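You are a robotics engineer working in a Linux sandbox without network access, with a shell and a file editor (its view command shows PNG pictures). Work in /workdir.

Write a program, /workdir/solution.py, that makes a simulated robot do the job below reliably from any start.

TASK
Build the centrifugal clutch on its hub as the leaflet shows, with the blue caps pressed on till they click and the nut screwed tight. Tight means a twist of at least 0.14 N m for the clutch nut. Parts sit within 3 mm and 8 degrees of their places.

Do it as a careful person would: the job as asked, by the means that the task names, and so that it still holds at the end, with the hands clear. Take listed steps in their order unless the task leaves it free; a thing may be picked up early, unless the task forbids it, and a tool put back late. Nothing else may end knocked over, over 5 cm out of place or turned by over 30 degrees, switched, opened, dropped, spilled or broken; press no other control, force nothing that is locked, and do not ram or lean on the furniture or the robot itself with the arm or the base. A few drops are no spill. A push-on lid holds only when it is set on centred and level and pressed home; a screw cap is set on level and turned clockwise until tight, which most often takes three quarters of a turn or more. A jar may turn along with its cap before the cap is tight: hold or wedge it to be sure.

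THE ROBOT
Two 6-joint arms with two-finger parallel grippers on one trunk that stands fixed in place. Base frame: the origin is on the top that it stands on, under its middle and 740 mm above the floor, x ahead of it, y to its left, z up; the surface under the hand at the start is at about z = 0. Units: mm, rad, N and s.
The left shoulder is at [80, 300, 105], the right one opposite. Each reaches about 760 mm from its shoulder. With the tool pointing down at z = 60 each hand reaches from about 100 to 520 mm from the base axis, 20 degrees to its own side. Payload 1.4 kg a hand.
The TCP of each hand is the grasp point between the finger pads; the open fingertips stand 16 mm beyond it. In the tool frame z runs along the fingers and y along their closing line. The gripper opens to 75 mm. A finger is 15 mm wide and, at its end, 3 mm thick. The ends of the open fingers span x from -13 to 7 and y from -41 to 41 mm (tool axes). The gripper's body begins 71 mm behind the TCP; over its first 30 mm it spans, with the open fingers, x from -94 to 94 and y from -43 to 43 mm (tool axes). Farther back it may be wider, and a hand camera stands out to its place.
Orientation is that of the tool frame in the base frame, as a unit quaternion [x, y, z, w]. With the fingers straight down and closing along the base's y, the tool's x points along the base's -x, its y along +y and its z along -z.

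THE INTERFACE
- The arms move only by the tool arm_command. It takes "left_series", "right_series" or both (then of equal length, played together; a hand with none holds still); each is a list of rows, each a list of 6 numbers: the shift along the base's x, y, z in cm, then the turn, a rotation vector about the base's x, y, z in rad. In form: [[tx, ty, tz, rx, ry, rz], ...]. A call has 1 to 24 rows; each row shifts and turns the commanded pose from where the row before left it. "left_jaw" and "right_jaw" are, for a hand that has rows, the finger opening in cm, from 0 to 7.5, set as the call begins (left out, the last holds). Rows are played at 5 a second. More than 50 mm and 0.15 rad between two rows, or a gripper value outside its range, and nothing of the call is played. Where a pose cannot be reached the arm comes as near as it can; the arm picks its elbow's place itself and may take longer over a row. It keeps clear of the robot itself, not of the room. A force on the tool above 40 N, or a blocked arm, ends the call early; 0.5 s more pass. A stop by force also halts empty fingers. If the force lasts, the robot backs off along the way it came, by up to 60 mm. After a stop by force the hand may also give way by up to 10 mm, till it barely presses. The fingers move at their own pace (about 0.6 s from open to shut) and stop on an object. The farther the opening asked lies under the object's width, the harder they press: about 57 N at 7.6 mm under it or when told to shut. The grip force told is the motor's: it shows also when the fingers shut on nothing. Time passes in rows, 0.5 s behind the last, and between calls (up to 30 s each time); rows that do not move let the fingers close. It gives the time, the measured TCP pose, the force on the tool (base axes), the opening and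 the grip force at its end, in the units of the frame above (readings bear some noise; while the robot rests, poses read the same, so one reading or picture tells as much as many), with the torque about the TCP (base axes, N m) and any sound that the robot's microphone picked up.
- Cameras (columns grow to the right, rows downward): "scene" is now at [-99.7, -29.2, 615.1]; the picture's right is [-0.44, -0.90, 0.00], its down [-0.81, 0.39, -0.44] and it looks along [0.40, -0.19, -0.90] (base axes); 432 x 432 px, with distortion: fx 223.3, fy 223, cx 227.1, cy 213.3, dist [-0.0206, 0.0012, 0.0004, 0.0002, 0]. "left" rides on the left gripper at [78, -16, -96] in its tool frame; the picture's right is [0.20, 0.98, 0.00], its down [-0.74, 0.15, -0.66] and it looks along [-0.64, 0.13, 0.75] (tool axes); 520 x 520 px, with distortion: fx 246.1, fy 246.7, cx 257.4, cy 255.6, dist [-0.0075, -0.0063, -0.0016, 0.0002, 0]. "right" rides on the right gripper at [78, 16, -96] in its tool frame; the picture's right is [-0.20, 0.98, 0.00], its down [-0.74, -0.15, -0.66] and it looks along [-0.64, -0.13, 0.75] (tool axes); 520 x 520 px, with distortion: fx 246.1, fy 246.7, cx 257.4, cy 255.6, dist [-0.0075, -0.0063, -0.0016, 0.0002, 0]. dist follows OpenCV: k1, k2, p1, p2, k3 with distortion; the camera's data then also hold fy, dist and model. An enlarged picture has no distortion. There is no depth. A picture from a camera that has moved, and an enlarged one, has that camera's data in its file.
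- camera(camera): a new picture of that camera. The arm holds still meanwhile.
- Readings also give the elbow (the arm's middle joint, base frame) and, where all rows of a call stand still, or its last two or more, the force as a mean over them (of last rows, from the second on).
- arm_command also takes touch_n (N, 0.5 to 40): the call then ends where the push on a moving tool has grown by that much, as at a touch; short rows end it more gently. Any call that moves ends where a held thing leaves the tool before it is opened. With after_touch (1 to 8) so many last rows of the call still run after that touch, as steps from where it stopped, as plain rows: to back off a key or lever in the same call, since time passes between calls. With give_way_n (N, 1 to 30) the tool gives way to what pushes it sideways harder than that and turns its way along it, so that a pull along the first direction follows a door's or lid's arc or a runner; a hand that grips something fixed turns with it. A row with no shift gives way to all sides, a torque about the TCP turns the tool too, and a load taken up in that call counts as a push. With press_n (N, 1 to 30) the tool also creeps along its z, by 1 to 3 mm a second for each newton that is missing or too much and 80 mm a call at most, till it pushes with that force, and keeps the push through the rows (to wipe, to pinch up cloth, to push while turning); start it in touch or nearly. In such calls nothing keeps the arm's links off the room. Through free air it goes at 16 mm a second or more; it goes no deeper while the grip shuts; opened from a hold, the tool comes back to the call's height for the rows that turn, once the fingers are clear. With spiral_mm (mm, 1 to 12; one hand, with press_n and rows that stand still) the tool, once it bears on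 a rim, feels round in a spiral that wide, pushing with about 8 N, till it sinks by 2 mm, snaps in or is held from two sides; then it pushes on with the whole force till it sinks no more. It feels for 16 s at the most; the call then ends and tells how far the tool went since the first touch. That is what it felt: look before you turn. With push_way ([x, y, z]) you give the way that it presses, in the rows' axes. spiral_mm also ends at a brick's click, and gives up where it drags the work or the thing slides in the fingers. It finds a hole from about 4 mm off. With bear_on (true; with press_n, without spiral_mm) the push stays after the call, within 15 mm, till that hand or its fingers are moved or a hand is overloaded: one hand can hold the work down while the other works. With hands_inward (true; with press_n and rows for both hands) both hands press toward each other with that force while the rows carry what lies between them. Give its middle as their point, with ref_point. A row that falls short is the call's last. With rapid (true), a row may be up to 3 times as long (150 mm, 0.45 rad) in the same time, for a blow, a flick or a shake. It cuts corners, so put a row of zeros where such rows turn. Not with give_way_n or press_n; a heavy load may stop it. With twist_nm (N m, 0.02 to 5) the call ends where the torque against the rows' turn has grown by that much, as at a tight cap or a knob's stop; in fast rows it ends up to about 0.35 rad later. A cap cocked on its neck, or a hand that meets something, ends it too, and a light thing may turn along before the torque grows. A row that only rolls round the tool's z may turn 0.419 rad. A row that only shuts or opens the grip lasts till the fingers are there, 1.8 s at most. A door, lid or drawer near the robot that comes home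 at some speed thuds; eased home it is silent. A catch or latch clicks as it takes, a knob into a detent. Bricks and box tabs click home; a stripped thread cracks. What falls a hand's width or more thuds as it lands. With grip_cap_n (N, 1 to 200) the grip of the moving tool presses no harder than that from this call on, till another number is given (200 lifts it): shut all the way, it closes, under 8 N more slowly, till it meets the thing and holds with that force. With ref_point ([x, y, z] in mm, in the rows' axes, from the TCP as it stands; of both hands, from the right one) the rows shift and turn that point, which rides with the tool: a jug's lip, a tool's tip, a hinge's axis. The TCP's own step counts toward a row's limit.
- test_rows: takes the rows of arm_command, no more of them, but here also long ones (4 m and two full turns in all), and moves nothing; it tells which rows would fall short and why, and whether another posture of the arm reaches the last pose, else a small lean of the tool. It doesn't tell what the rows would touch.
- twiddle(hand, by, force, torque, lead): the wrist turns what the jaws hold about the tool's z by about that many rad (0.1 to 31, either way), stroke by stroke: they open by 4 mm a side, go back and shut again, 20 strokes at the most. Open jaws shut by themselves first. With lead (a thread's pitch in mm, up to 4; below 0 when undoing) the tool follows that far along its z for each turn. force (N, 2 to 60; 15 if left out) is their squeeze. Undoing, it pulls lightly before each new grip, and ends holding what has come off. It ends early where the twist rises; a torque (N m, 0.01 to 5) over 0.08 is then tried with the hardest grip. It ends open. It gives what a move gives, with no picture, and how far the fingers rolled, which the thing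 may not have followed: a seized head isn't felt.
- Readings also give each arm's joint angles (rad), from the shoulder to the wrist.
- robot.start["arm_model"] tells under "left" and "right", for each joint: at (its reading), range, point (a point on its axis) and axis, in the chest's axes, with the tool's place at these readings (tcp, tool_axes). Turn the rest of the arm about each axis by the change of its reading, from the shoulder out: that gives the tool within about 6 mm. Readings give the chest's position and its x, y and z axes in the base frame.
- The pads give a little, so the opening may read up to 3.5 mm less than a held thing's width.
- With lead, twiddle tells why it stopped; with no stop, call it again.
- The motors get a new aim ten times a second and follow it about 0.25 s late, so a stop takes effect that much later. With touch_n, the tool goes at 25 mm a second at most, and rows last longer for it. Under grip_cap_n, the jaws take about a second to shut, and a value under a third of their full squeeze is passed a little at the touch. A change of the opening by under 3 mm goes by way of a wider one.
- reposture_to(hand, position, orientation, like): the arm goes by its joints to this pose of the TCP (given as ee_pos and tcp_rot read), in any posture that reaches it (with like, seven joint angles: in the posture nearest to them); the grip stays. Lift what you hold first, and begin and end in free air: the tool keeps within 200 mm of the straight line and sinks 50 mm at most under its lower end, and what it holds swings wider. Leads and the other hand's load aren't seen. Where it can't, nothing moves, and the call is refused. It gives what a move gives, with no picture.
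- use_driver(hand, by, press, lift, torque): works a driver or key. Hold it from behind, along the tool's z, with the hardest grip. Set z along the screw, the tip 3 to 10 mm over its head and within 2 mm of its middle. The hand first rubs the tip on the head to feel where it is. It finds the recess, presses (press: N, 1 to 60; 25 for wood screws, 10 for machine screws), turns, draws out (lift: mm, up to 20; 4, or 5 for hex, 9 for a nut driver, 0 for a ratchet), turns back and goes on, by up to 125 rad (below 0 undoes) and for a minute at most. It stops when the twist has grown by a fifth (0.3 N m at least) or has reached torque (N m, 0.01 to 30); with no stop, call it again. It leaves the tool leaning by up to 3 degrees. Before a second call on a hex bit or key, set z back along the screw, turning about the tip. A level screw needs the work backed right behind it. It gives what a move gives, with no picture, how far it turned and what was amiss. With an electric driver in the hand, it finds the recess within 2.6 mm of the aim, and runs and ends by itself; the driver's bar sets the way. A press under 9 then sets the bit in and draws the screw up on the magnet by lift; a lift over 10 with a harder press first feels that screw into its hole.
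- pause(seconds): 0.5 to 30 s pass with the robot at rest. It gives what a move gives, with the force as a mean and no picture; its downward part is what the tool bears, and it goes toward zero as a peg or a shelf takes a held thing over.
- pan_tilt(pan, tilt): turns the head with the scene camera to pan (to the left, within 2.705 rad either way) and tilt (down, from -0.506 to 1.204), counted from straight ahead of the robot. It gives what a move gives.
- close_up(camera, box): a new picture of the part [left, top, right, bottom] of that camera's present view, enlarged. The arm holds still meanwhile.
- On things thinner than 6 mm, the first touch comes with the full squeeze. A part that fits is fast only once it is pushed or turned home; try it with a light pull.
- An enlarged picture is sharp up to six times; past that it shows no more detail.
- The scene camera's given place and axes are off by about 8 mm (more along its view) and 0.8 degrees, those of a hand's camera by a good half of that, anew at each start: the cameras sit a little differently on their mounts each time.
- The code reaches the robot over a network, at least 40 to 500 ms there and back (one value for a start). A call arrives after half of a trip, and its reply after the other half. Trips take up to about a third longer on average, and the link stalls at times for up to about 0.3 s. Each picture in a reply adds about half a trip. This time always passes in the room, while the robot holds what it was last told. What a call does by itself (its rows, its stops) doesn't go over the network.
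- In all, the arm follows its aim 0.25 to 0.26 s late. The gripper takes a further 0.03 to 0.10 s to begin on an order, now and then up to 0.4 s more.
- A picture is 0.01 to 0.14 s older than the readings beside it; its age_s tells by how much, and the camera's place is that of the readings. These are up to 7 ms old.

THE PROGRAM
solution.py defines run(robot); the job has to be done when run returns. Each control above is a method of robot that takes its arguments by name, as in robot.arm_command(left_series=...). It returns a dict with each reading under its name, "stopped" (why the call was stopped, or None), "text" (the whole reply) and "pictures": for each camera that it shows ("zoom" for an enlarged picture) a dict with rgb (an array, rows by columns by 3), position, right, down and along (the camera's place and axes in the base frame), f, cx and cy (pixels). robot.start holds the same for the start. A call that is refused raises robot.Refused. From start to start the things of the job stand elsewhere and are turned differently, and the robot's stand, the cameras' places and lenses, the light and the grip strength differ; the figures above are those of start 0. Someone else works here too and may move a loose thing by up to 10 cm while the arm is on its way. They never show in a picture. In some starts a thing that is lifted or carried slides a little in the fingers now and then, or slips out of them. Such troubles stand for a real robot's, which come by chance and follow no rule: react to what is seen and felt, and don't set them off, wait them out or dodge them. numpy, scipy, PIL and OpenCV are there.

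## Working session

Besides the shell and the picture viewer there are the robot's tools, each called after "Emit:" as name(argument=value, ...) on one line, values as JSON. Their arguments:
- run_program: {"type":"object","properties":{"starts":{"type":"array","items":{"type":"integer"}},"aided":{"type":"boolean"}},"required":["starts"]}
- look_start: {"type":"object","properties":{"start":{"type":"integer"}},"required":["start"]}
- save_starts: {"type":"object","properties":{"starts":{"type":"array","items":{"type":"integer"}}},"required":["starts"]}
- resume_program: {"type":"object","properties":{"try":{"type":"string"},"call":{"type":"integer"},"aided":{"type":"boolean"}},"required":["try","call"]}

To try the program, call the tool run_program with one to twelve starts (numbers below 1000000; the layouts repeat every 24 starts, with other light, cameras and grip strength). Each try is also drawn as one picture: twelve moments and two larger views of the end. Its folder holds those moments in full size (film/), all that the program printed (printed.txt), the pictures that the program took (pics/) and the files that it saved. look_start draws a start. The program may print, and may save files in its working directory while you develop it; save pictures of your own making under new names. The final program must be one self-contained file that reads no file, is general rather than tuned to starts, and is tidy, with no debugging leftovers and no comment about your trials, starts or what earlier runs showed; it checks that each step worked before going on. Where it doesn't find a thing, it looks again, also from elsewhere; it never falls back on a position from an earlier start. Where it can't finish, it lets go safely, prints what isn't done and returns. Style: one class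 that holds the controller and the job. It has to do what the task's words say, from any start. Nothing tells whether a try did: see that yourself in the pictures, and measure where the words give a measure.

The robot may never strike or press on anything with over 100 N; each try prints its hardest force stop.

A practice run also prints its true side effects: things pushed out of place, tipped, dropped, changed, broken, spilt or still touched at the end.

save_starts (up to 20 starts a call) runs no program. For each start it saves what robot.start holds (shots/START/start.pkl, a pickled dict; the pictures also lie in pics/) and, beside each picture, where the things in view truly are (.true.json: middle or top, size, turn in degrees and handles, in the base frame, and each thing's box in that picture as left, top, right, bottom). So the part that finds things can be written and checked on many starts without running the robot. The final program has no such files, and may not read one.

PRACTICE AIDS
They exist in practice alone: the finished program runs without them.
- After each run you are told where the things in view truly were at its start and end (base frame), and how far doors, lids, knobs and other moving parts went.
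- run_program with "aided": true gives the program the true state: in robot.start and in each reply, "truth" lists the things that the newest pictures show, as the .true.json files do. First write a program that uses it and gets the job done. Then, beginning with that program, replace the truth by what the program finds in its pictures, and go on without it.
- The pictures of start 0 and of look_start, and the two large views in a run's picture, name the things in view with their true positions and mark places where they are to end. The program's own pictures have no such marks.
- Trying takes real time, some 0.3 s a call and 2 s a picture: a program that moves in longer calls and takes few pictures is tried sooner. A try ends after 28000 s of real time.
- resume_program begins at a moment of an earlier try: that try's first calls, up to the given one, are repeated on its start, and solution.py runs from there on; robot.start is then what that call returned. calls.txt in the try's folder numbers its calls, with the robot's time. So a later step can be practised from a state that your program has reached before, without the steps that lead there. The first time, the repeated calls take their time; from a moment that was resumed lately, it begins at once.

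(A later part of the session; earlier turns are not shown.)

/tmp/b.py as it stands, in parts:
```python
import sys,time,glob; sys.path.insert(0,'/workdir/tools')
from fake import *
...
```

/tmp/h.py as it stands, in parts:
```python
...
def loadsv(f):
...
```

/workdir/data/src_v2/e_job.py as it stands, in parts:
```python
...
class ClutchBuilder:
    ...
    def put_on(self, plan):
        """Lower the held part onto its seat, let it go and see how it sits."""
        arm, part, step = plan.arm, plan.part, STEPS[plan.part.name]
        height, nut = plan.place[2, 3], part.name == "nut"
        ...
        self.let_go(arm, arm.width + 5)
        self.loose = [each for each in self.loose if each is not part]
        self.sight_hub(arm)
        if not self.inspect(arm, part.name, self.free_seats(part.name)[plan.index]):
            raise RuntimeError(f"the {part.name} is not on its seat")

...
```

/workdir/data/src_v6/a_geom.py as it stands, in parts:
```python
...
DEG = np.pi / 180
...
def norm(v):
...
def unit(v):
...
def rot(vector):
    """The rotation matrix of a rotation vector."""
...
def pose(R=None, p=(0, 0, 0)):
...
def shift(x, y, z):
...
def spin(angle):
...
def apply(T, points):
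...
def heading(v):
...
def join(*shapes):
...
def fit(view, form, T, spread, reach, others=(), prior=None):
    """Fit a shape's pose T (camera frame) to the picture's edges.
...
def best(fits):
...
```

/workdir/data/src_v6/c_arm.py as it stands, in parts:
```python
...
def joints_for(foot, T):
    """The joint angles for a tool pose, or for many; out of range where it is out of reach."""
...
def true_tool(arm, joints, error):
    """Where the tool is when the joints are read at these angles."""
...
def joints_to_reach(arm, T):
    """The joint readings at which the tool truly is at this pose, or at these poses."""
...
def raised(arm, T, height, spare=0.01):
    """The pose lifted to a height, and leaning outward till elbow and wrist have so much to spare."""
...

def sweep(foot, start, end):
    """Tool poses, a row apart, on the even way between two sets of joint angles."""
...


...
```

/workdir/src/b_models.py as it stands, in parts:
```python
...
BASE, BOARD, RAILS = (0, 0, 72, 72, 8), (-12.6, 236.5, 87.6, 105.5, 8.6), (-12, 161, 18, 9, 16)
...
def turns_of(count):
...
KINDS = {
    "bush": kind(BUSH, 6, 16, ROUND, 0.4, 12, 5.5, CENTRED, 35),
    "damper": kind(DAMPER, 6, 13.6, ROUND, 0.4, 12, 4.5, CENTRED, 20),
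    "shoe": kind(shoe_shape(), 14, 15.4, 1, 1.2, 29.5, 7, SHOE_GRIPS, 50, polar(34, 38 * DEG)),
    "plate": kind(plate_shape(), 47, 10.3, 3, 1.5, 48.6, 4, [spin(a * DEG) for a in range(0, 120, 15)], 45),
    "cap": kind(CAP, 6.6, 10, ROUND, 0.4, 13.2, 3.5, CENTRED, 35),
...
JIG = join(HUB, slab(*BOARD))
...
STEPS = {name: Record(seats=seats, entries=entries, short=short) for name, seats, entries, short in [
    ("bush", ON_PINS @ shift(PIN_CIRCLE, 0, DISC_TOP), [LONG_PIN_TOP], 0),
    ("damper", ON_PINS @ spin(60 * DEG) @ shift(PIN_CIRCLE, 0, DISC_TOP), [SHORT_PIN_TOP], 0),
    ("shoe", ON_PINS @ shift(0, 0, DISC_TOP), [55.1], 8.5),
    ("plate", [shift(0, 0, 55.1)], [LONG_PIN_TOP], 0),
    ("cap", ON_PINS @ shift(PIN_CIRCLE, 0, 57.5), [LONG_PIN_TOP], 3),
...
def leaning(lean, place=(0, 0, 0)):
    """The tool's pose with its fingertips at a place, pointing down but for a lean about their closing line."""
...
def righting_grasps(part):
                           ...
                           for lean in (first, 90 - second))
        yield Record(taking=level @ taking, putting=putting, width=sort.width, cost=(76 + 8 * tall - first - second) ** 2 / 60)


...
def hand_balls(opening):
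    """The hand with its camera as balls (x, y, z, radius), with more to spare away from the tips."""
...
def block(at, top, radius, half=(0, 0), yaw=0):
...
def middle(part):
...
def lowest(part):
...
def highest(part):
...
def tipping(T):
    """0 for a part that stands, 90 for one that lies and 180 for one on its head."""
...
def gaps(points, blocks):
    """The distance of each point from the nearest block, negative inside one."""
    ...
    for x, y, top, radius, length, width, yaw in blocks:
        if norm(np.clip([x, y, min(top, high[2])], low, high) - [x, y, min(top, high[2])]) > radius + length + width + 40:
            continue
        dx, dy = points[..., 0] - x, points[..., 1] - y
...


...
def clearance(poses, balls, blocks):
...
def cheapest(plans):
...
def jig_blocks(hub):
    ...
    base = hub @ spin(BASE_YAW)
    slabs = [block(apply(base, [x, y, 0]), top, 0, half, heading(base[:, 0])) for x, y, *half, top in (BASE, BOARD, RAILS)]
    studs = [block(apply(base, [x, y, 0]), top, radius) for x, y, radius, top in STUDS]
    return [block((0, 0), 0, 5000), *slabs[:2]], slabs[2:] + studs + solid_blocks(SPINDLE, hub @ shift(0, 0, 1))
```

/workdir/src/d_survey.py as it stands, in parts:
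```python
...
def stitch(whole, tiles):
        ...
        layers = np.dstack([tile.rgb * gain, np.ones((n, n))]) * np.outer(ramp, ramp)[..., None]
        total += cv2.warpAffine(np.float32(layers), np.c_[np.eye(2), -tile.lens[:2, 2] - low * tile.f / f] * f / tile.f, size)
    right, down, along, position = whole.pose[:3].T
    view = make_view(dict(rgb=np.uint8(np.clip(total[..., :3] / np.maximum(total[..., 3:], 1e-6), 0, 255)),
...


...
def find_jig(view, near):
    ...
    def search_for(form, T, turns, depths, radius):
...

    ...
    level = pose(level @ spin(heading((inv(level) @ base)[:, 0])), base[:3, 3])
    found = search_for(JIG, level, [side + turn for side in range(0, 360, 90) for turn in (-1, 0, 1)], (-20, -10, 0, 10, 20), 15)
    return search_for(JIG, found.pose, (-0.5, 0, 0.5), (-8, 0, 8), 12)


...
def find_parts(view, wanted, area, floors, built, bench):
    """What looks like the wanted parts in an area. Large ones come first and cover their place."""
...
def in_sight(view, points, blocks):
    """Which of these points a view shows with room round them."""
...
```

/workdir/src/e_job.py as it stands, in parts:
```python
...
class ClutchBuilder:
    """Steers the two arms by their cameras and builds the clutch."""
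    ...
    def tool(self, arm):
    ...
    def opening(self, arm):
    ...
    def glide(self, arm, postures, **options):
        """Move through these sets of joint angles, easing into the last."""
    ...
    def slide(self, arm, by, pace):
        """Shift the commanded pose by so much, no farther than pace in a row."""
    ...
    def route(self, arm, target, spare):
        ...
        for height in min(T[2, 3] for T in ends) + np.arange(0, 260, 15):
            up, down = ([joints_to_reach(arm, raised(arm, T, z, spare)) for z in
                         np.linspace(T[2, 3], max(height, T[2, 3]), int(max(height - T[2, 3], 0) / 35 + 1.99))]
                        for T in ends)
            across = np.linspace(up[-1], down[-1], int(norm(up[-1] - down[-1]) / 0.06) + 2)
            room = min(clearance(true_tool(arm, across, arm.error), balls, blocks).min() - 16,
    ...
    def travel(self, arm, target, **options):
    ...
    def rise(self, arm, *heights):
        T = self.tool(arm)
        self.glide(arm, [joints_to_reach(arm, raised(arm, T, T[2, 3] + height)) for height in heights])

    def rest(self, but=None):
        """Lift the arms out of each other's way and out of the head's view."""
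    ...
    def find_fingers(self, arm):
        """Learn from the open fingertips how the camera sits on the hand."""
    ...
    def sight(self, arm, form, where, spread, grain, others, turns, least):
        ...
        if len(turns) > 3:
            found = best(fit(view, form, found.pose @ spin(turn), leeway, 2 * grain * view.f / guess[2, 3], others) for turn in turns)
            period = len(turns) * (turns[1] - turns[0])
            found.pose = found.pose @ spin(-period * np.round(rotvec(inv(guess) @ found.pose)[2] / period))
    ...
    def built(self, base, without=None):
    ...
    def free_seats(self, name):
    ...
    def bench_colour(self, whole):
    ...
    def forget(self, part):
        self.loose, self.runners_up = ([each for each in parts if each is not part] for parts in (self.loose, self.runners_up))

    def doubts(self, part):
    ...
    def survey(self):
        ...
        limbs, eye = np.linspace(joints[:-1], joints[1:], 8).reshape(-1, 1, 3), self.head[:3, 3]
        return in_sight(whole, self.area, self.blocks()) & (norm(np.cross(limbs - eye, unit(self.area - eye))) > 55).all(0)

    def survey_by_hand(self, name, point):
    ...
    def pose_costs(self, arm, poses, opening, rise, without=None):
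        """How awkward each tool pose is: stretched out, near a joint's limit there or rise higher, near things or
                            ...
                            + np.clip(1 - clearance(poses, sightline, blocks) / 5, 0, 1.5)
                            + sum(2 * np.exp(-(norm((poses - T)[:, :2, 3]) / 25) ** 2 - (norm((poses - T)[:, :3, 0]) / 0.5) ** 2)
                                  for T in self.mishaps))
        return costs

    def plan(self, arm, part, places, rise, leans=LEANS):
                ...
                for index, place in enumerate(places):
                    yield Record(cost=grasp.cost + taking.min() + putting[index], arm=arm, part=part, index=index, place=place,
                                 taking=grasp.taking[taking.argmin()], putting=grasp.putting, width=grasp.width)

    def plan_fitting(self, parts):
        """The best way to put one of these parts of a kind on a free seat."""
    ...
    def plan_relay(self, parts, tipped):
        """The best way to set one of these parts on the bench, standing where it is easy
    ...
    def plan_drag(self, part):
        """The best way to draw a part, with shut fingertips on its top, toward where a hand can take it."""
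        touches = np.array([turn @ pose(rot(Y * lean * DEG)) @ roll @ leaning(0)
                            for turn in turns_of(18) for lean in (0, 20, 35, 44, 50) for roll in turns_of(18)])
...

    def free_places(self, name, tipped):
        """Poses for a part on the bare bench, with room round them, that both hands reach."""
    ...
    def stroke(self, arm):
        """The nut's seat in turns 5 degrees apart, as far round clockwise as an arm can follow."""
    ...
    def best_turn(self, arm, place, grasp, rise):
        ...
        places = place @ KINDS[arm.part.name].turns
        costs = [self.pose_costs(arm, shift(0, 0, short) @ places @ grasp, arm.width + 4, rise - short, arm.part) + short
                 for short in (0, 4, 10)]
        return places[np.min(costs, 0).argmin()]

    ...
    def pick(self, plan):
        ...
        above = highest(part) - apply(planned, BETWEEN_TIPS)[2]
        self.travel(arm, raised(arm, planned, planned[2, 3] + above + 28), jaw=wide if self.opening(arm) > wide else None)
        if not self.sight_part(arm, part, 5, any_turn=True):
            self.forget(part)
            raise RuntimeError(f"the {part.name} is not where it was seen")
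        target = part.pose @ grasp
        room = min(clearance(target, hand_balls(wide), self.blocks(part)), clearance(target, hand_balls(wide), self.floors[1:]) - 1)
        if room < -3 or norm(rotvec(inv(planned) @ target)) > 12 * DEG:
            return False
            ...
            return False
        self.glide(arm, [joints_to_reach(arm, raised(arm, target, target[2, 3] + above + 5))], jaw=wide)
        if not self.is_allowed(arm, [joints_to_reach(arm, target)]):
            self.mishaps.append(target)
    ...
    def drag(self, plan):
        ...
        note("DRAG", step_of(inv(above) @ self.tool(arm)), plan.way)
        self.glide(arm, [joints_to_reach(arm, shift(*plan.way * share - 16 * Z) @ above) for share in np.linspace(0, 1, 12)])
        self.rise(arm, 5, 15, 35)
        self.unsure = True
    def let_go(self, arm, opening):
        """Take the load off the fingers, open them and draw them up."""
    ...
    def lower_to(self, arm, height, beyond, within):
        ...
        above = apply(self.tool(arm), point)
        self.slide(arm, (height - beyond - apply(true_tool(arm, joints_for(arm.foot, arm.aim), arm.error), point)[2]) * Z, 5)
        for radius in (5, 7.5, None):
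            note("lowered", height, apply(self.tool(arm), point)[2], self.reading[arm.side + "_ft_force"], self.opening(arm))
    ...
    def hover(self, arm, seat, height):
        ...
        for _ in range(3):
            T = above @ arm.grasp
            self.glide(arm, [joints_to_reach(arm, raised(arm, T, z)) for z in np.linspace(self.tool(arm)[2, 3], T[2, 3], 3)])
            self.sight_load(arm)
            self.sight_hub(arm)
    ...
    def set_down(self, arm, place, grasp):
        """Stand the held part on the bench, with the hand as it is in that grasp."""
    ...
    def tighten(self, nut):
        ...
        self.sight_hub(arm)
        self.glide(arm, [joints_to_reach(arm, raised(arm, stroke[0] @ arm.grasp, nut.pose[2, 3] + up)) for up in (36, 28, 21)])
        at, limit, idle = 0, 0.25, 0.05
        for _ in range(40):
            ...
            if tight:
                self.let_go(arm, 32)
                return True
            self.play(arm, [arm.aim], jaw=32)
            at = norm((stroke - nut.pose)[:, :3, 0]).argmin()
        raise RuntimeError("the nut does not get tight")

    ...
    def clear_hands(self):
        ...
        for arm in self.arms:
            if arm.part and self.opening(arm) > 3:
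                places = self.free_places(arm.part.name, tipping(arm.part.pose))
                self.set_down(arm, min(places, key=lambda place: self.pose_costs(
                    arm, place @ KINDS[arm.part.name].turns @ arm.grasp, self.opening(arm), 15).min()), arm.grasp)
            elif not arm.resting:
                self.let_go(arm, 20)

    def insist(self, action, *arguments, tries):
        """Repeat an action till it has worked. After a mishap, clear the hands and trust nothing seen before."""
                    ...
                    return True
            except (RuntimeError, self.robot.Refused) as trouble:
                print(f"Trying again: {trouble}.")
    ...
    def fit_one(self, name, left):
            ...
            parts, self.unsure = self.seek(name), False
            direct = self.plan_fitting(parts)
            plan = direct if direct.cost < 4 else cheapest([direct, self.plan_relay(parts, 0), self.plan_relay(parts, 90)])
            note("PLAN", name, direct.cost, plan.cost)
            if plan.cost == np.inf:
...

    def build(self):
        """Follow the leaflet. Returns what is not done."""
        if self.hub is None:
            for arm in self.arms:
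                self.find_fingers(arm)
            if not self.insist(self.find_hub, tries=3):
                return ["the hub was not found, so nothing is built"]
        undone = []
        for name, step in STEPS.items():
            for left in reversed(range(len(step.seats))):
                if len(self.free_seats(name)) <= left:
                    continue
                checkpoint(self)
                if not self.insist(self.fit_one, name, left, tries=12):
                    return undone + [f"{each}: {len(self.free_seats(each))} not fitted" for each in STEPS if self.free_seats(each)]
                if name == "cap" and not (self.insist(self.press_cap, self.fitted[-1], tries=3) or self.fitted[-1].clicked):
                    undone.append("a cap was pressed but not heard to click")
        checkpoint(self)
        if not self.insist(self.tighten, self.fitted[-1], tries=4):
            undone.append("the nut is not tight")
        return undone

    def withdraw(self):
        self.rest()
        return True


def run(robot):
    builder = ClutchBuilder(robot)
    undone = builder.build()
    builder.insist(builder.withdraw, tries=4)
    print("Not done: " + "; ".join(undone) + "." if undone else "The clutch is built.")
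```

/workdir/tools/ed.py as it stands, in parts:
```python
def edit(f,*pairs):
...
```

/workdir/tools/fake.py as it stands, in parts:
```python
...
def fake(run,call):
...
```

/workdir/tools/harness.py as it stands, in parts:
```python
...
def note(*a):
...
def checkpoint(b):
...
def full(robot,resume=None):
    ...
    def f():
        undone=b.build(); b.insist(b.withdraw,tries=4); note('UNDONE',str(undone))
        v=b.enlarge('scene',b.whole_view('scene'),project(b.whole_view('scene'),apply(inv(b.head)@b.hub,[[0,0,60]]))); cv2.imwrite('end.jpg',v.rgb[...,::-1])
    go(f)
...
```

```bash
cd /workdir && cat > /tmp/ed2.py <<'E'
import sys; sys.path.insert(0,'/workdir/tools')
from ed import edit
edit('src/b_models.py',
'''        yield Record(taking=level @ taking, putting=putting, width=sort.width, cost=(76 + 8 * tall - first - second) ** 2 / 60)
''','''        cost = (76 + 8 * tall - first - second) ** 2 / 60
        yield Record(taking=level @ taking, putting=putting, width=sort.width, cost=cost)
''',
'''        if norm(np.clip([x, y, min(top, high[2])], low, high) - [x, y, min(top, high[2])]) > radius + length + width + 40:
''','''        core = [x, y, min(top, high[2])]
        if norm(np.clip(core, low, high) - core) > radius + length + width + 40:
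''',
'''    slabs = [block(apply(base, [x, y, 0]), top, 0, half, heading(base[:, 0])) for x, y, *half, top in (BASE, BOARD, RAILS)]
''','''    slabs = [block(apply(base, [x, y, 0]), top, 0, half, heading(base[:, 0]))
             for x, y, *half, top in (BASE, BOARD, RAILS)]
''')
edit('src/c_arm.py',
'''def sweep(foot, start, end):''','''def ladder(arm, T, heights, spare=0.01):
    """The joint readings for a pose as it is lifted to each of these heights."""
    return [joints_to_reach(arm, raised(arm, T, height, spare)) for height in heights]


def sweep(foot, start, end):''')
edit('src/d_survey.py',
'''        total += cv2.warpAffine(np.float32(layers), np.c_[np.eye(2), -tile.lens[:2, 2] - low * tile.f / f] * f / tile.f, size)
''','''        placing = np.c_[np.eye(2), -tile.lens[:2, 2] - low * tile.f / f] * f / tile.f
        total += cv2.warpAffine(np.float32(layers), placing, size)
''',
'''    found = search_for(JIG, level, [side + turn for side in range(0, 360, 90) for turn in (-1, 0, 1)], (-20, -10, 0, 10, 20), 15)
''','''    sides = [side + turn for side in range(0, 360, 90) for turn in (-1, 0, 1)]
    found = search_for(JIG, level, sides, (-20, -10, 0, 10, 20), 15)
''')
edit('src/e_job.py',
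'''            up, down = ([joints_to_reach(arm, raised(arm, T, z, spare)) for z in
                         np.linspace(T[2, 3], max(height, T[2, 3]), int(max(height - T[2, 3], 0) / 35 + 1.99))]
                        for T in ends)
''','''            climbs = [max(height - T[2, 3], 0) for T in ends]
            up, down = (ladder(arm, T, T[2, 3] + np.linspace(0, climb, int(climb / 35 + 1.99)), spare)
                        for T, climb in zip(ends, climbs))
''',
'''        self.glide(arm, [joints_to_reach(arm, raised(arm, T, T[2, 3] + height)) for height in heights])
''','''        self.glide(arm, ladder(arm, T, T[2, 3] + np.array(heights)))
''',
'''            found = best(fit(view, form, found.pose @ spin(turn), leeway, 2 * grain * view.f / guess[2, 3], others) for turn in turns)
''','''            reach = 2 * grain * view.f / guess[2, 3]
            found = best(fit(view, form, found.pose @ spin(turn), leeway, reach, others) for turn in turns)
''',
'''        self.loose, self.runners_up = ([each for each in parts if each is not part] for parts in (self.loose, self.runners_up))
''','''        self.loose = [each for each in self.loose if each is not part]
        self.runners_up = [each for each in self.runners_up if each is not part]
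''',
'''        return in_sight(whole, self.area, self.blocks()) & (norm(np.cross(limbs - eye, unit(self.area - eye))) > 55).all(0)
''','''        past_the_arms = (norm(np.cross(limbs - eye, unit(self.area - eye))) > 55).all(0)
        return past_the_arms & in_sight(whole, self.area, self.blocks())
''',
'''                            + sum(2 * np.exp(-(norm((poses - T)[:, :2, 3]) / 25) ** 2 - (norm((poses - T)[:, :3, 0]) / 0.5) ** 2)
                                  for T in self.mishaps))
''','''                            + sum(2 * np.exp(-(norm(off[:, :2, 3]) / 25) ** 2 - (norm(off[:, :3, 0]) / 0.5) ** 2)
                                  for off in (poses - T for T in self.mishaps)))
''',
'''                    yield Record(cost=grasp.cost + taking.min() + putting[index], arm=arm, part=part, index=index, place=place,
                                 taking=grasp.taking[taking.argmin()], putting=grasp.putting, width=grasp.width)
''','''                    yield Record(cost=grasp.cost + taking.min() + putting[index], arm=arm, part=part, index=index,
                                 place=place, taking=grasp.taking[taking.argmin()], putting=grasp.putting,
                                 width=grasp.width)
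''',
('''        touches = np.array([turn @ pose(rot(Y * lean''','    def free_places'),
'''        touches = [turn @ pose(rot(Y * lean * DEG)) @ roll @ leaning(0)
                   for turn, lean, roll in product(turns_of(18), (0, 20, 35, 44, 50), turns_of(18))]
        on_lower_corner = [T @ shift(np.clip(30 * T[2, 0], -5, 5), 0, 0) for T in touches]
        touches = shift(*middle(part)[:2], highest(part)) @ np.array(on_lower_corner)
        stands, plans = self.free_places(part.name, 0), []
        blocks = self.blocks(part) + [floor for floor in self.floors if floor[2] > lowest(part) + 4]
        for arm, way in product(self.arms, 75 * turns_of(12)[:, :3, 0]):
            if gaps(middle(part) * [1, 1, 0] + np.linspace(way / 5, way, 5), blocks).min() > KINDS[part.name].radius:
                there = Record(name=part.name, pose=shift(*way) @ part.pose)
                costs = sum(self.pose_costs(arm, shift(*way * share) @ touches, 3, 10, part) for share in (0, 1))
                costs += min(cheapest(self.plan(arm, there, stands, 15)).cost, 20)
                costs += norm(middle(there) - stands[0][:3, 3]) / 50
                plans.append(Record(cost=costs.min(), arm=arm, part=part, touch=touches[costs.argmin()], way=way))
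        return cheapest(plans)

''',
'''        costs = [self.pose_costs(arm, shift(0, 0, short) @ places @ grasp, arm.width + 4, rise - short, arm.part) + short
                 for short in (0, 4, 10)]
''','''        costs = [up + self.pose_costs(arm, shift(0, 0, up) @ places @ grasp, arm.width + 4, rise - up, arm.part)
                 for up in (0, 4, 10)]
''',
'''        self.travel(arm, raised(arm, planned, planned[2, 3] + above + 28), jaw=wide if self.opening(arm) > wide else None)
''','''        narrower = wide if self.opening(arm) > wide else None
        self.travel(arm, raised(arm, planned, planned[2, 3] + above + 28), jaw=narrower)
''',
'''        target = part.pose @ grasp
        room = min(clearance(target, hand_balls(wide), self.blocks(part)), clearance(target, hand_balls(wide), self.floors[1:]) - 1)
''','''        target, balls = part.pose @ grasp, hand_balls(wide)
        room = min(clearance(target, balls, self.blocks(part)), clearance(target, balls, self.floors[1:]) - 1)
''',
'''        self.glide(arm, [joints_to_reach(arm, raised(arm, target, target[2, 3] + above + 5))], jaw=wide)
''','''        self.glide(arm, ladder(arm, target, [target[2, 3] + above + 5]), jaw=wide)
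''',
'''        self.glide(arm, [joints_to_reach(arm, shift(*plan.way * share - 16 * Z) @ above) for share in np.linspace(0, 1, 12)])
''','''        shares = np.r_[0, 0, np.linspace(0, 1, 12)]
        self.glide(arm, [joints_to_reach(arm, shift(*plan.way * share - 16 * Z) @ above) for share in shares])
''',
'''        self.slide(arm, (height - beyond - apply(true_tool(arm, joints_for(arm.foot, arm.aim), arm.error), point)[2]) * Z, 5)
''','''        aimed = apply(true_tool(arm, joints_for(arm.foot, arm.aim), arm.error), point)
        self.slide(arm, (height - beyond - aimed[2]) * Z, 5)
''',
'''            T = above @ arm.grasp
            self.glide(arm, [joints_to_reach(arm, raised(arm, T, z)) for z in np.linspace(self.tool(arm)[2, 3], T[2, 3], 3)])
''','''            T = above @ arm.grasp
            self.glide(arm, ladder(arm, T, np.linspace(self.tool(arm)[2, 3], T[2, 3], 3)))
''',
'''        self.glide(arm, [joints_to_reach(arm, raised(arm, stroke[0] @ arm.grasp, nut.pose[2, 3] + up)) for up in (36, 28, 21)])
''','''        self.glide(arm, ladder(arm, stroke[0] @ arm.grasp, nut.pose[2, 3] + np.array([36, 28, 21])))
''',
'''                self.let_go(arm, 32)
                return True
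''','''                self.let_go(arm, 32)
                if height > stroke[0][2, 3] + 4:
                    raise RuntimeError("the nut binds above its seat")
                return True
''',
'''            if arm.part and self.opening(arm) > 3:
                places = self.free_places(arm.part.name, tipping(arm.part.pose))
                self.set_down(arm, min(places, key=lambda place: self.pose_costs(
                    arm, place @ KINDS[arm.part.name].turns @ arm.grasp, self.opening(arm), 15).min()), arm.grasp)
''','''            if arm.part and self.opening(arm) > 3:
                arm.width = self.opening(arm) + 1
                places = self.free_places(arm.part.name, tipping(arm.part.pose))
                puts = np.array(places)[:, None] @ KINDS[arm.part.name].turns @ arm.grasp
                self.set_down(arm, places[self.pose_costs(arm, puts, arm.width, 15).min(1).argmin()], arm.grasp)
''',
'except (RuntimeError, self.robot.Refused) as trouble:','except (RuntimeError, ValueError, IndexError, cv2.error, self.robot.Refused) as trouble:',
'''            direct = self.plan_fitting(parts)
            plan = direct if direct.cost < 4 else cheapest([direct, self.plan_relay(parts, 0), self.plan_relay(parts, 90)])
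''','''            plan = direct = self.plan_fitting(parts)
            if direct.cost > 4:
                plan = cheapest([direct, self.plan_relay(parts, 0), self.plan_relay(parts, 90)])
''',
('    def build(self):',None),
'''    def build(self):
        """Follow the leaflet. Returns what is not done."""
        if not self.insist(self.find_hub, tries=3):
            return ["the hub was not found, so nothing is built"]
        for name in STEPS:
            for left in reversed(range(len(self.free_seats(name)))):
                checkpoint(self)
                if not self.insist(self.fit_one, name, left, tries=16):
                    return self.shortcomings()
                if name == "cap":
                    self.insist(self.press_cap, self.fitted[-1], tries=3)
        checkpoint(self)
        tight = self.insist(self.tighten, self.fitted[-1], tries=4)
        return self.shortcomings() + ["the nut is not screwed tight"] * (not tight)

    def shortcomings(self):
        return ([f"{len(self.free_seats(name))} x {name} not fitted" for name in STEPS if self.free_seats(name)] +
                ["a cap was not heard to click" for part in self.fitted if part.name == "cap" and not part.clicked])

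    def withdraw(self):
        self.rest()
        return True

    def run(self):
        for arm in self.arms:
            self.find_fingers(arm)
        undone = self.build()
        if not self.insist(self.withdraw, tries=6):
            undone.append("the hands are not clear")
        note("UNDONE", str(undone))
        print("Not done: " + "; ".join(undone) + "." if undone else "The clutch is built.")


def run(robot):
    ClutchBuilder(robot).run()
''')
edit('tools/harness.py',
"        undone=b.build(); b.insist(b.withdraw,tries=4); note('UNDONE',str(undone))\n",
"        if resume: ClutchBuilder.find_fingers=ClutchBuilder.find_hub=lambda *a: True\n        b.run()\n")
E
python3 /tmp/ed2.py && python3 tools/assemble.py && python3 tools/plantest.py 9 23 && python3 /tmp/b.py | tail -3
```

```text
1896 lines; longest 120
23 hub 314,-131 stroke 0/45: r l l r r damper90>0 relay r 4.7<inf r r r shoe0>0 relay l 12.4<inf shoe r 4.2 r r r r bearing0>0 relay l 5.0<7.1 r r r nut0>0 relay l 2.4<inf r 17s
9 hub 302,79 stroke 44/0: l l l l l damper90>90 relay l 6.7<inf damper90>0 relay r 3.1<inf l l r shoe l 4.7 r l l cap180>90 relay r 7.0<inf cap90>0 relay l 3.6<inf l l r l l 26s
0 [274.   624.71] [343.05 -40.96  -0.  ] 9.297498532363722
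    [355. -38.   5.] score 0.86 shown 1.00 outl 1.00 tint 1.89 [207.82 200.   175.04] [165.22 135.09 109.53] [ 0.36 -0.23  0.04]
    [355. -39.   5.] score 0.78 shown 1.00 outl 1.00 tint 1.89 [207.83 200.01 175.06] [165.22 135.09 109.53] [ 0.36 -0.23  0.04]
```

```bash
cd /workdir && cat > /tmp/j.py <<'E'
import sys; sys.path.insert(0,'/tmp')
from h import *
import multiprocessing
cv2.setNumThreads(1)
def one(d):
    f=min(glob.glob(d+'/sv*.pkl'),key=lambda f:int(f.split('/sv')[1][:-4])); ck=min(int(f.split('/ck')[1][:-4]) for f in glob.glob(d+'/ck*'))
    b=fake(d[5:],ck); m=loadsv(f); bench=b.bench_colour(m)
    ps=find_parts(m,dict(drum=2,plate=2,shoe=4,bearing=2),b.area,b.floors,b.built(JIG),bench)
    print(d[5:],' '.join(n[0]+':'+','.join('%.0f'%(100*p.merit) for p in ps if p.name==n) for n in ('drum','plate','shoe','bearing')),flush=True)
multiprocessing.Pool(2).map(one,sorted(glob.glob('runs/04[78]*')),1)
E
time python3 /tmp/j.py
```

```text
047_start110 d:79 p:93 s:89,87,85 b:84,44
047_start109 d:79 p:92 s:92,86,76 b:76
047_start111 d:77 p:90 s:94,86,84 b:86
047_start112 d:76 p:88 s:96,89,88 b:89
047_start113 d:75 p:89 s:93,93,85 b:88
047_start114 d:80 p:92 s:90,89,88,41 b:89,44
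047_start116 d:76 p:94 s:90,89,87 b:84
047_start119 d:72 p:47 s:85,82,81 b:73
047_start123 d:80 p:94 s:91,90,77,41 b:90,45
047_start129 d:78 p:93 s:93,90,89 b:90
047_start97 d:77 p:87 s:92,89,86,44 b:88
048_start121 d:75 p:86 s:94,90,85,42 b:88
048_start122 d:76 p:85 s:92,88,88 b:84,41
048_start124 d:73 p:73 s:79,77,71 b:79
048_start132 d:78 p:94 s:88,86,83,41 b:91,45,40
048_start127 d:74 p:75 s:95,90,87 b:90
048_start134 d:80 p:90 s:88,85,84 b:85,46
Still running in the background as job /tmp/bash_jobs.1000/ec813399460e (pid 11987).
```

```bash
cd /workdir && kill -- -$(cat /tmp/bash_jobs.1000/ec813399460e/pid); cp /tmp/h.py tools/hv.py; cp /tmp/c.py tools/at.py; cp -r src data/src_v7 && python3 tools/assemble.py dev
```

```text
(no output)
```

Emit:
run_program(starts=[172,196,144,147,149,150,152,153,154,155,157,159])

```text
start 172: the program ran to its end; ended at 622 s after 375 calls; force stops 0; side effects: none; picture: runs/052_start172/film.png
truly, at the start (base frame, mm): bronze pivot bush middle [244.0, -540.0, 8.0], turned 84.0 degrees; rubber damper middle [533.0, -561.0, 16.0], turned 14.0 degrees; clutch shoe middle [412.0, -479.0, 8.0], turned -98.0 degrees; rubber damper middle [330.0, -599.0, 7.0], turned -86.0 degrees; clutch shoe middle [527.0, -364.0, 8.0], turned 177.0 degrees; bronze pivot bush middle [453.0, -560.0, 17.0], turned 60.0 degrees; rubber damper middle [257.0, -418.0, 15.0], turned 164.0 degrees; clutch shoe middle [311.0, -233.0, 8.0], turned -28.0 degrees; side plate middle [341.0, -41.0, 6.0], turned -81.0 degrees; needle bearing middle [631.0, -353.0, 24.0], turned -59.0 degrees; sprocket drum middle [-46.0, -181.0, 24.0], turned -67.0 degrees; thrust washer middle [500.0, -506.0, 11.0], turned 107.0 degrees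; blue retaining cap middle [261.0, -498.0, 5.0], turned 52.0 degrees; blue retaining cap middle [143.0, -465.0, 5.0], turned 27.0 degrees; blue retaining cap middle [177.0, -399.0, 5.0], turned -47.0 degrees; clutch nut middle [725.0, -522.0, 8.0], turned 8.0 degrees
truly, at the end (base frame, mm): bronze pivot bush middle [325.0, -448.0, 47.0], turned 102.0 degrees; rubber damper middle [357.0, -429.0, 46.0], turned -159.0 degrees; clutch shoe middle [412.0, -479.0, 8.0], turned -98.0 degrees; bronze pivot bush middle [358.0, -392.0, 47.0], turned -76.0 degrees; rubber damper middle [292.0, -428.0, 46.0], turned -46.0 degrees; clutch shoe middle [293.0, -415.0, 47.0], turned 136.0 degrees; bronze pivot bush middle [293.0, -391.0, 47.0], turned 41.0 degrees; rubber damper middle [326.0, -372.0, 46.0], turned 146.0 degrees; clutch shoe middle [336.0, -380.0, 47.0], turned 13.0 degrees; side plate middle [341.0, -41.0, 6.0], turned -81.0 degrees; needle bearing middle [631.0, -353.0, 24.0], turned -59.0 degrees; sprocket drum middle [-46.0, -181.0, 24.0], turned -67.0 degrees; thrust washer middle [500.0, -506.0, 11.0], turned 107.0 degrees; blue retaining cap middle [261.0, -498.0, 5.0], turned 52.0 degrees; blue retaining cap middle [143.0, -465.0, 5.0], turned 27.0 degrees; blue retaining cap middle [177.0, -399.0, 5.0], turned -47.0 degrees
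Trying again: the bush is not where it was seen.
Trying again: the shoe is not between the fingers.
Trying again: the shoe is not between the fingers.
Trying again: the fingers do not get round the shoe.
Not done: 1 x shoe not fitted; 1 x plate not fitted; 3 x cap not fitted; 1 x bearing not fitted; 1 x drum not fitted; 1 x washer not fitted; 1 x nut not fitted.

start 196: the program ran to its end; ended at 1058 s after 698 calls; force stops 0; side effects: none; picture: runs/052_start196/film.png
truly, at the start (base frame, mm): bronze pivot bush middle [244.0, -540.0, 8.0], turned 84.0 degrees; rubber damper middle [533.0, -561.0, 16.0], turned 14.0 degrees; clutch shoe middle [412.0, -479.0, 8.0], turned -98.0 degrees; rubber damper middle [330.0, -599.0, 7.0], turned -86.0 degrees; clutch shoe middle [527.0, -364.0, 8.0], turned 177.0 degrees; bronze pivot bush middle [453.0, -560.0, 17.0], turned 60.0 degrees; rubber damper middle [257.0, -418.0, 15.0], turned 164.0 degrees; clutch shoe middle [311.0, -233.0, 8.0], turned -28.0 degrees; side plate middle [341.0, -41.0, 6.0], turned -81.0 degrees; needle bearing middle [631.0, -353.0, 24.0], turned -59.0 degrees; sprocket drum middle [-46.0, -181.0, 24.0], turned -67.0 degrees; thrust washer middle [500.0, -506.0, 11.0], turned 107.0 degrees; blue retaining cap middle [261.0, -498.0, 5.0], turned 52.0 degrees; blue retaining cap middle [143.0, -465.0, 5.0], turned 27.0 degrees; blue retaining cap middle [177.0, -399.0, 5.0], turned -47.0 degrees; clutch nut middle [725.0, -522.0, 8.0], turned 8.0 degrees
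truly, at the end (base frame, mm): needle bearing middle [325.0, -410.0, 65.0], turned -61.0 degrees; sprocket drum middle [326.0, -410.0, 65.0], turned 149.0 degrees; thrust washer middle [326.0, -410.0, 91.0], turned -133.0 degrees; clutch nut middle [325.0, -410.0, 100.0], turned 43.0 degrees
Trying again: the shoe is not between the fingers.
The clutch is built.

start 144: the program ran to its end; ended at 863 s after 627 calls; force stops 0; side effects: none; picture: runs/052_start144/film.png
truly, at the start (base frame, mm): clutch shoe middle [165.0, -340.0, 8.0], turned -107.0 degrees; clutch shoe middle [434.0, -150.0, 8.0], turned 77.0 degrees; bronze pivot bush middle [255.0, 162.0, 17.0], turned -33.0 degrees; clutch shoe middle [249.0, -364.0, 8.0], turned -4.0 degrees; side plate middle [129.0, -520.0, 6.0], turned 174.0 degrees; needle bearing middle [311.0, -258.0, 24.0], turned 56.0 degrees; sprocket drum middle [451.0, -295.0, 24.0], turned 9.0 degrees; thrust washer middle [313.0, 38.0, 16.0], turned -103.0 degrees; blue retaining cap middle [250.0, 111.0, 14.0], turned -120.0 degrees; blue retaining cap middle [106.0, 170.0, 5.0], turned 134.0 degrees; clutch nut middle [264.0, -263.0, 8.0], turned 19.0 degrees; hand cleaner tin middle [665.0, 270.0, 50.0], turned -100.0 degrees; clutch leaflet middle [629.0, -130.0, 133.0], turned -90.0 degrees; rusty recoil spring middle [570.0, 520.0, 7.0], turned -90.0 degrees; scrap tray middle [170.0, 515.0, 14.0], turned -90.0 degrees; gasket set carton middle [675.0, -630.0, 55.0], turned -94.0 degrees
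truly, at the end (base frame, mm): needle bearing middle [310.0, -130.0, 65.0], turned 1.0 degrees; sprocket drum middle [309.0, -130.0, 65.0], turned 14.0 degrees; thrust washer middle [311.0, -130.0, 91.0], turned 93.0 degrees; clutch nut middle [310.0, -130.0, 100.0], turned 163.0 degrees
The clutch is built.

start 147: the program ran to its end; ended at 899 s after 712 calls; force stops 0; side effects: none; picture: runs/052_start147/film.png
truly, at the start (base frame, mm): bronze pivot bush middle [469.0, 302.0, 8.0], turned -119.0 degrees; clutch shoe middle [161.0, 61.0, 8.0], turned -128.0 degrees; bronze pivot bush middle [377.0, 289.0, 8.0], turned 11.0 degrees; clutch shoe middle [439.0, 219.0, 8.0], turned -52.0 degrees; bronze pivot bush middle [359.0, 116.0, 16.0], turned 139.0 degrees; clutch shoe middle [400.0, 19.0, 8.0], turned 89.0 degrees; side plate middle [146.0, -103.0, 6.0], turned -102.0 degrees; needle bearing middle [319.0, 576.0, 24.0], turned -157.0 degrees; sprocket drum middle [458.0, -172.0, 24.0], turned 43.0 degrees; thrust washer middle [333.0, 348.0, 11.0], turned -112.0 degrees; blue retaining cap middle [430.0, 354.0, 5.0], turned -75.0 degrees; blue retaining cap middle [309.0, 402.0, 14.0], turned -84.0 degrees; clutch nut middle [486.0, 437.0, 8.0], turned -46.0 degrees; thick head washer middle [345.0, -443.0, 19.0], turned -90.0 degrees; cylinder head middle [445.0, -455.0, 12.0], turned -90.0 degrees; thick head washer middle [345.0, -491.0, 19.0], turned -90.0 degrees
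truly, at the end (base frame, mm): bronze pivot bush middle [337.0, 196.0, 47.0], turned -58.0 degrees; rubber damper middle [301.0, 207.0, 46.0], turned 101.0 degrees; clutch shoe middle [313.0, 202.0, 47.0], turned 27.0 degrees; bronze pivot bush middle [274.0, 180.0, 47.0], turned 78.0 degrees; rubber damper middle [347.0, 160.0, 46.0], turned -103.0 degrees; needle bearing middle [310.0, 170.0, 65.0], turned 105.0 degrees; sprocket drum middle [309.0, 171.0, 65.0], turned 134.0 degrees; thrust washer middle [310.0, 170.0, 91.0], turned -139.0 degrees; clutch nut middle [310.0, 170.0, 100.0], turned -21.0 degrees
Trying again: the right arm was stopped: stopped in row 10 (right hand): the held thing left the tool; the commanded pose is now the measured one.
Trying again: the right arm does not get to its goal.
The clutch is built.

start 149: the program ran to its end; ended at 978 s after 600 calls; force stops 0; side effects: none; picture: runs/052_start149/film.png
truly, at the start (base frame, mm): bronze pivot bush middle [115.0, 176.0, 8.0], turned -44.0 degrees; rubber damper middle [420.0, 238.0, 7.0], turned 68.0 degrees; clutch shoe middle [442.0, 20.0, 8.0], turned 41.0 degrees; bronze pivot bush middle [358.0, 280.0, 17.0], turned 82.0 degrees; clutch shoe middle [143.0, 3.0, 8.0], turned -4.0 degrees; bronze pivot bush middle [257.0, 280.0, 17.0], turned 57.0 degrees; rubber damper middle [312.0, -152.0, 7.0], turned 152.0 degrees; clutch shoe middle [125.0, -128.0, 8.0], turned 173.0 degrees; side plate middle [228.0, -375.0, 6.0], turned 85.0 degrees; needle bearing middle [224.0, 62.0, 24.0], turned 63.0 degrees; sprocket drum middle [370.0, -339.0, 24.0], turned 118.0 degrees; thrust washer middle [306.0, 181.0, 15.0], turned -68.0 degrees; blue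 retaining cap middle [360.0, 353.0, 5.0], turned 176.0 degrees; clutch nut middle [422.0, 125.0, 8.0], turned -105.0 degrees; hand cleaner tin middle [665.0, 370.0, 50.0], turned -100.0 degrees; clutch leaflet middle [608.0, -27.0, 133.0], turned -93.0 degrees
truly, at the end (base frame, mm): rubber damper middle [301.0, 7.0, 46.0], turned 51.0 degrees; bronze pivot bush middle [337.0, -4.0, 47.0], turned 26.0 degrees; sprocket drum middle [310.0, -31.0, 65.0], turned -136.0 degrees; thrust washer middle [310.0, -30.0, 91.0], turned -13.0 degrees; blue retaining cap middle [337.0, -4.0, 63.0], turned -129.0 degrees; clutch nut middle [310.0, -30.0, 100.0], turned -66.0 degrees
The clutch is built.

start 150: the program ran to its end; ended at 923 s after 678 calls; force stops 0; side effects: none; picture: runs/052_start150/film.png
truly, at the start (base frame, mm): bronze pivot bush middle [324.0, 267.0, 8.0], turned 84.0 degrees; clutch shoe middle [166.0, -59.0, 8.0], turned -35.0 degrees; bronze pivot bush middle [438.0, 107.0, 8.0], turned 79.0 degrees; rubber damper middle [418.0, -76.0, 7.0], turned -89.0 degrees; clutch shoe middle [159.0, -163.0, 8.0], turned 2.0 degrees; bronze pivot bush middle [296.0, -255.0, 8.0], turned -61.0 degrees; clutch shoe middle [468.0, -191.0, 8.0], turned -38.0 degrees; side plate middle [213.0, -448.0, 6.0], turned -131.0 degrees; needle bearing middle [469.0, -11.0, 24.0], turned 22.0 degrees; sprocket drum middle [390.0, -397.0, 24.0], turned -130.0 degrees; thrust washer middle [275.0, 34.0, 16.0], turned -95.0 degrees; blue retaining cap middle [469.0, 163.0, 5.0], turned -75.0 degrees; clutch nut middle [330.0, 110.0, 17.0], turned -32.0 degrees; hand cleaner tin middle [665.0, 270.0, 50.0], turned -100.0 degrees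; clutch leaflet middle [629.0, -130.0, 133.0], turned -90.0 degrees; rusty recoil spring middle [570.0, 520.0, 7.0], turned -90.0 degrees
truly, at the end (base frame, mm): bronze pivot bush middle [274.0, -119.0, 47.0], turned -75.0 degrees; bronze pivot bush middle [337.0, -104.0, 47.0], turned 67.0 degrees; sprocket drum middle [310.0, -130.0, 65.0], turned -106.0 degrees; thrust washer middle [310.0, -129.0, 91.0], turned -36.0 degrees; blue retaining cap middle [319.0, -166.0, 63.0], turned -110.0 degrees; clutch nut middle [310.0, -130.0, 100.0], turned 35.0 degrees
Trying again: the shoe is not between the fingers.
The clutch is built.

start 152: the program ran to its end; ended at 1072 s after 731 calls; force stops 0; side effects: none; picture: runs/052_start152/film.png
truly, at the start (base frame, mm): clutch shoe middle [116.0, -147.0, 8.0], turned 97.0 degrees; rubber damper middle [470.0, 89.0, 7.0], turned 102.0 degrees; clutch shoe middle [290.0, -242.0, 8.0], turned 131.0 degrees; clutch shoe middle [347.0, -415.0, 8.0], turned 50.0 degrees; side plate middle [201.0, -364.0, 6.0], turned 2.0 degrees; needle bearing middle [140.0, 122.0, 24.0], turned -28.0 degrees; sprocket drum middle [427.0, -201.0, 24.0], turned -107.0 degrees; thrust washer middle [249.0, 86.0, 11.0], turned -86.0 degrees; blue retaining cap middle [107.0, 175.0, 5.0], turned -118.0 degrees; clutch nut middle [328.0, 321.0, 8.0], turned 18.0 degrees; hand cleaner tin middle [665.0, 320.0, 50.0], turned -100.0 degrees; clutch leaflet middle [615.0, -68.0, 133.0], turned -92.0 degrees; rusty recoil spring middle [570.0, 570.0, 7.0], turned -90.0 degrees; scrap tray middle [170.0, 565.0, 14.0], turned -90.0 degrees; gasket set carton middle [675.0, -580.0, 55.0], turned -94.0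 degrees; cylinder head middle [445.0, -705.0, 12.0], turned -90.0 degrees
truly, at the end (base frame, mm): rubber damper middle [301.0, -43.0, 46.0], turned 156.0 degrees; sprocket drum middle [310.0, -80.0, 65.0], turned -137.0 degrees; thrust washer middle [310.0, -81.0, 91.0], turned -172.0 degrees; clutch nut middle [310.0, -80.0, 100.0], turned 42.0 degrees
Trying again: the right arm was stopped: stopped in row 1 (right hand): the held thing left the tool; the commanded pose is now the measured one.
Trying again: the shoe is not between the fingers.
The clutch is built.

start 153: the program ran to its end; ended at 1128 s after 713 calls; force stops 0; side effects: none; picture: runs/052_start153/film.png
truly, at the start (base frame, mm): bronze pivot bush middle [151.0, 62.0, 8.0], turned -21.0 degrees; rubber damper middle [411.0, 148.0, 7.0], turned 27.0 degrees; clutch shoe middle [444.0, -29.0, 8.0], turned 7.0 degrees; bronze pivot bush middle [468.0, 144.0, 8.0], turned -96.0 degrees; clutch shoe middle [260.0, -73.0, 8.0], turned -53.0 degrees; clutch shoe middle [352.0, -77.0, 8.0], turned 19.0 degrees; side plate middle [157.0, -189.0, 6.0], turned 77.0 degrees; needle bearing middle [225.0, 134.0, 24.0], turned -80.0 degrees; sprocket drum middle [393.0, -267.0, 24.0], turned 21.0 degrees; thrust washer middle [316.0, 277.0, 11.0], turned -68.0 degrees; blue retaining cap middle [510.0, 323.0, 5.0], turned -167.0 degrees; blue retaining cap middle [412.0, 83.0, 5.0], turned -101.0 degrees; blue retaining cap middle [255.0, 374.0, 14.0], turned -164.0 degrees; clutch nut middle [192.0, 281.0, 8.0], turned 176.0 degrees; cylinder head middle [445.0, -555.0, 12.0], turned -90.0 degrees; clutch leaflet middle [602.0, 60.0, 133.0], turned -91.0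 degrees
truly, at the end (base frame, mm): bronze pivot bush middle [274.0, 80.0, 47.0], turned -36.0 degrees; rubber damper middle [301.0, 107.0, 46.0], turned -6.0 degrees; clutch shoe middle [336.0, 51.0, 47.0], turned -90.0 degrees; bronze pivot bush middle [337.0, 96.0, 47.0], turned -60.0 degrees; rubber damper middle [346.0, 59.0, 46.0], turned 169.0 degrees; clutch shoe middle [313.0, 102.0, 47.0], turned 30.0 degrees; bronze pivot bush middle [319.0, 33.0, 47.0], turned 124.0 degrees; rubber damper middle [283.0, 44.0, 46.0], turned 105.0 degrees; side plate middle [310.0, 70.0, 61.0], turned 150.0 degrees; needle bearing middle [310.0, 70.0, 65.0], turned -83.0 degrees; sprocket drum middle [310.0, 69.0, 65.0], turned 105.0 degrees; thrust washer middle [311.0, 70.0, 91.0], turned -66.0 degrees; blue retaining cap middle [274.0, 80.0, 63.0], turned -135.0 degrees; clutch nut middle [310.0, 70.0, 100.0], turned -157.0 degrees
The clutch is built.

start 154: the program ran to its end; ended at 975 s after 654 calls; force stops 0; side effects: none; picture: runs/052_start154/film.png
truly, at the start (base frame, mm): clutch shoe middle [154.0, -160.0, 8.0], turned -44.0 degrees; clutch shoe middle [459.0, -140.0, 8.0], turned -123.0 degrees; clutch shoe middle [422.0, -346.0, 8.0], turned 49.0 degrees; side plate middle [295.0, -337.0, 6.0], turned 13.0 degrees; needle bearing middle [52.0, -85.0, 24.0], turned -8.0 degrees; sprocket drum middle [356.0, -524.0, 24.0], turned 59.0 degrees; thrust washer middle [291.0, 57.0, 11.0], turned -73.0 degrees; blue retaining cap middle [489.0, -51.0, 5.0], turned 128.0 degrees; clutch nut middle [342.0, 62.0, 17.0], turned 69.0 degrees; hand cleaner tin middle [665.0, 270.0, 50.0], turned -100.0 degrees; clutch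 leaflet middle [629.0, -130.0, 133.0], turned -90.0 degrees; rusty recoil spring middle [570.0, 520.0, 7.0], turned -90.0 degrees; scrap tray middle [170.0, 515.0, 14.0], turned -90.0 degrees; gasket set carton middle [675.0, -630.0, 55.0], turned -94.0 degrees
truly, at the end (base frame, mm): sprocket drum middle [310.0, -130.0, 65.0], turned -166.0 degrees; thrust washer middle [309.0, -130.0, 91.0], turned -121.0 degrees; blue retaining cap middle [319.0, -166.0, 64.0], turned -38.0 degrees; clutch nut middle [310.0, -130.0, 100.0], turned 167.0 degrees
Trying again: the shoe is not between the fingers.
The clutch is built.

start 155: the program ran to its end; ended at 807 s after 616 calls; force stops 0; side effects: none; picture: runs/052_start155/film.png
truly, at the start (base frame, mm): bronze pivot bush middle [396.0, 385.0, 6.0], turned -98.0 degrees; rubber damper middle [397.0, 187.0, 7.0], turned 135.0 degrees; clutch shoe middle [447.0, 71.0, 8.0], turned -82.0 degrees; rubber damper middle [445.0, 245.0, 7.0], turned 147.0 degrees; clutch shoe middle [160.0, 66.0, 8.0], turned -8.0 degrees; bronze pivot bush middle [453.0, 372.0, 8.0], turned -74.0 degrees; clutch shoe middle [413.0, -66.0, 8.0], turned -112.0 degrees; side plate middle [290.0, -149.0, 6.0], turned -43.0 degrees; needle bearing middle [442.0, 191.0, 24.0], turned -114.0 degrees; sprocket drum middle [502.0, -233.0, 24.0], turned -100.0 degrees; thrust washer middle [251.0, 243.0, 11.0], turned -95.0 degrees; blue retaining cap middle [308.0, 309.0, 14.0], turned 77.0 degrees; blue retaining cap middle [398.0, 154.0, 5.0], turned -149.0 degrees; clutch nut middle [239.0, 173.0, 8.0], turned 175.0 degrees; clutch leaflet middle [593.0, 138.0, 133.0], turned -91.0 degrees; cylinder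 head middle [445.0, -555.0, 12.0], turned -90.0 degrees
truly, at the end (base frame, mm): bronze pivot bush middle [274.0, 80.0, 47.0], turned 126.0 degrees; rubber damper middle [301.0, 107.0, 46.0], turned 30.0 degrees; needle bearing middle [310.0, 70.0, 65.0], turned 163.0 degrees; sprocket drum middle [310.0, 69.0, 65.0], turned -16.0 degrees; thrust washer middle [310.0, 69.0, 91.0], turned 139.0 degrees; blue retaining cap middle [337.0, 96.0, 63.0], turned 172.0 degrees; clutch nut middle [310.0, 70.0, 100.0], turned -158.0 degrees
The clutch is built.

start 157: the program ran to its end; ended at 955 s after 610 calls; force stops 0; side effects: none; picture: runs/052_start157/film.png
truly, at the start (base frame, mm): clutch shoe middle [173.0, -92.0, 8.0], turned -63.0 degrees; clutch shoe middle [435.0, -104.0, 8.0], turned 68.0 degrees; clutch shoe middle [393.0, -209.0, 8.0], turned -109.0 degrees; side plate middle [228.0, -382.0, 6.0], turned 23.0 degrees; needle bearing middle [128.0, 25.0, 24.0], turned -89.0 degrees; sprocket drum middle [434.0, -425.0, 24.0], turned -10.0 degrees; thrust washer middle [325.0, 107.0, 11.0], turned -125.0 degrees; blue retaining cap middle [305.0, 186.0, 14.0], turned -32.0 degrees; blue retaining cap middle [490.0, 238.0, 5.0], turned -26.0 degrees; blue retaining cap middle [276.0, 329.0, 5.0], turned 18.0 degrees; clutch nut middle [213.0, 126.0, 17.0], turned -92.0 degrees; hand cleaner tin middle [665.0, 320.0, 50.0], turned -100.0 degrees; clutch leaflet middle [607.0, -102.0, 133.0], turned -90.0 degrees; rusty recoil spring middle [570.0, 570.0, 7.0], turned -90.0 degrees; scrap tray middle [170.0, 565.0, 14.0], turned -90.0 degrees; gasket set carton middle [675.0, -580.0, 55.0], turned -94.0 degrees
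truly, at the end (base frame, mm): sprocket drum middle [310.0, -80.0, 65.0], turned 14.0 degrees; thrust washer middle [309.0, -80.0, 91.0], turned 169.0 degrees; blue retaining cap middle [319.0, -116.0, 63.0], turned 119.0 degrees; blue retaining cap middle [337.0, -54.0, 63.0], turned 46.0 degrees; blue retaining cap middle [274.0, -70.0, 63.0], turned -169.0 degrees; clutch nut middle [310.0, -80.0, 100.0], turned 53.0 degrees
The clutch is built.

start 159: the program ran to its end; ended at 1318 s after 760 calls; force stops 0; side effects: none; picture: runs/052_start159/film.png
truly, at the start (base frame, mm): bronze pivot bush middle [413.0, 94.0, 8.0], turned -87.0 degrees; clutch shoe middle [126.0, -81.0, 8.0], turned -119.0 degrees; rubber damper middle [308.0, 346.0, 7.0], turned -132.0 degrees; clutch shoe middle [377.0, -224.0, 8.0], turned 84.0 degrees; rubber damper middle [343.0, -134.0, 7.0], turned 159.0 degrees; clutch shoe middle [478.0, -119.0, 8.0], turned 88.0 degrees; side plate middle [276.0, -305.0, 6.0], turned -176.0 degrees; needle bearing middle [227.0, -11.0, 24.0], turned -13.0 degrees; sprocket drum middle [497.0, -327.0, 24.0], turned 95.0 degrees; thrust washer middle [252.0, 162.0, 11.0], turned -69.0 degrees; blue retaining cap middle [397.0, 356.0, 5.0], turned 136.0 degrees; clutch nut middle [134.0, 153.0, 8.0], turned -116.0 degrees; hand cleaner tin middle [665.0, 370.0, 50.0], turned -100.0 degrees; clutch leaflet middle [629.0, -30.0, 133.0], turned -90.0 degrees; gasket set carton middle [675.0, -530.0, 55.0], turned -94.0 degrees; cylinder head middle [445.0, -655.0, 12.0], turned -90.0 degrees
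truly, at the end (base frame, mm): sprocket drum middle [310.0, -31.0, 65.0], turned -166.0 degrees; thrust washer middle [310.0, -30.0, 91.0], turned 103.0 degrees; blue retaining cap middle [319.0, -66.0, 63.0], turned 96.0 degrees; clutch nut middle [310.0, -30.0, 100.0], turned -11.0 degrees
Trying again: the left arm does not get to its goal.
Trying again: the right arm was stopped: stopped in row 13 (right hand): the held thing left the tool; the commanded pose is now the measured one.
Trying again: the washer is not where it was seen.
The clutch is built.
```

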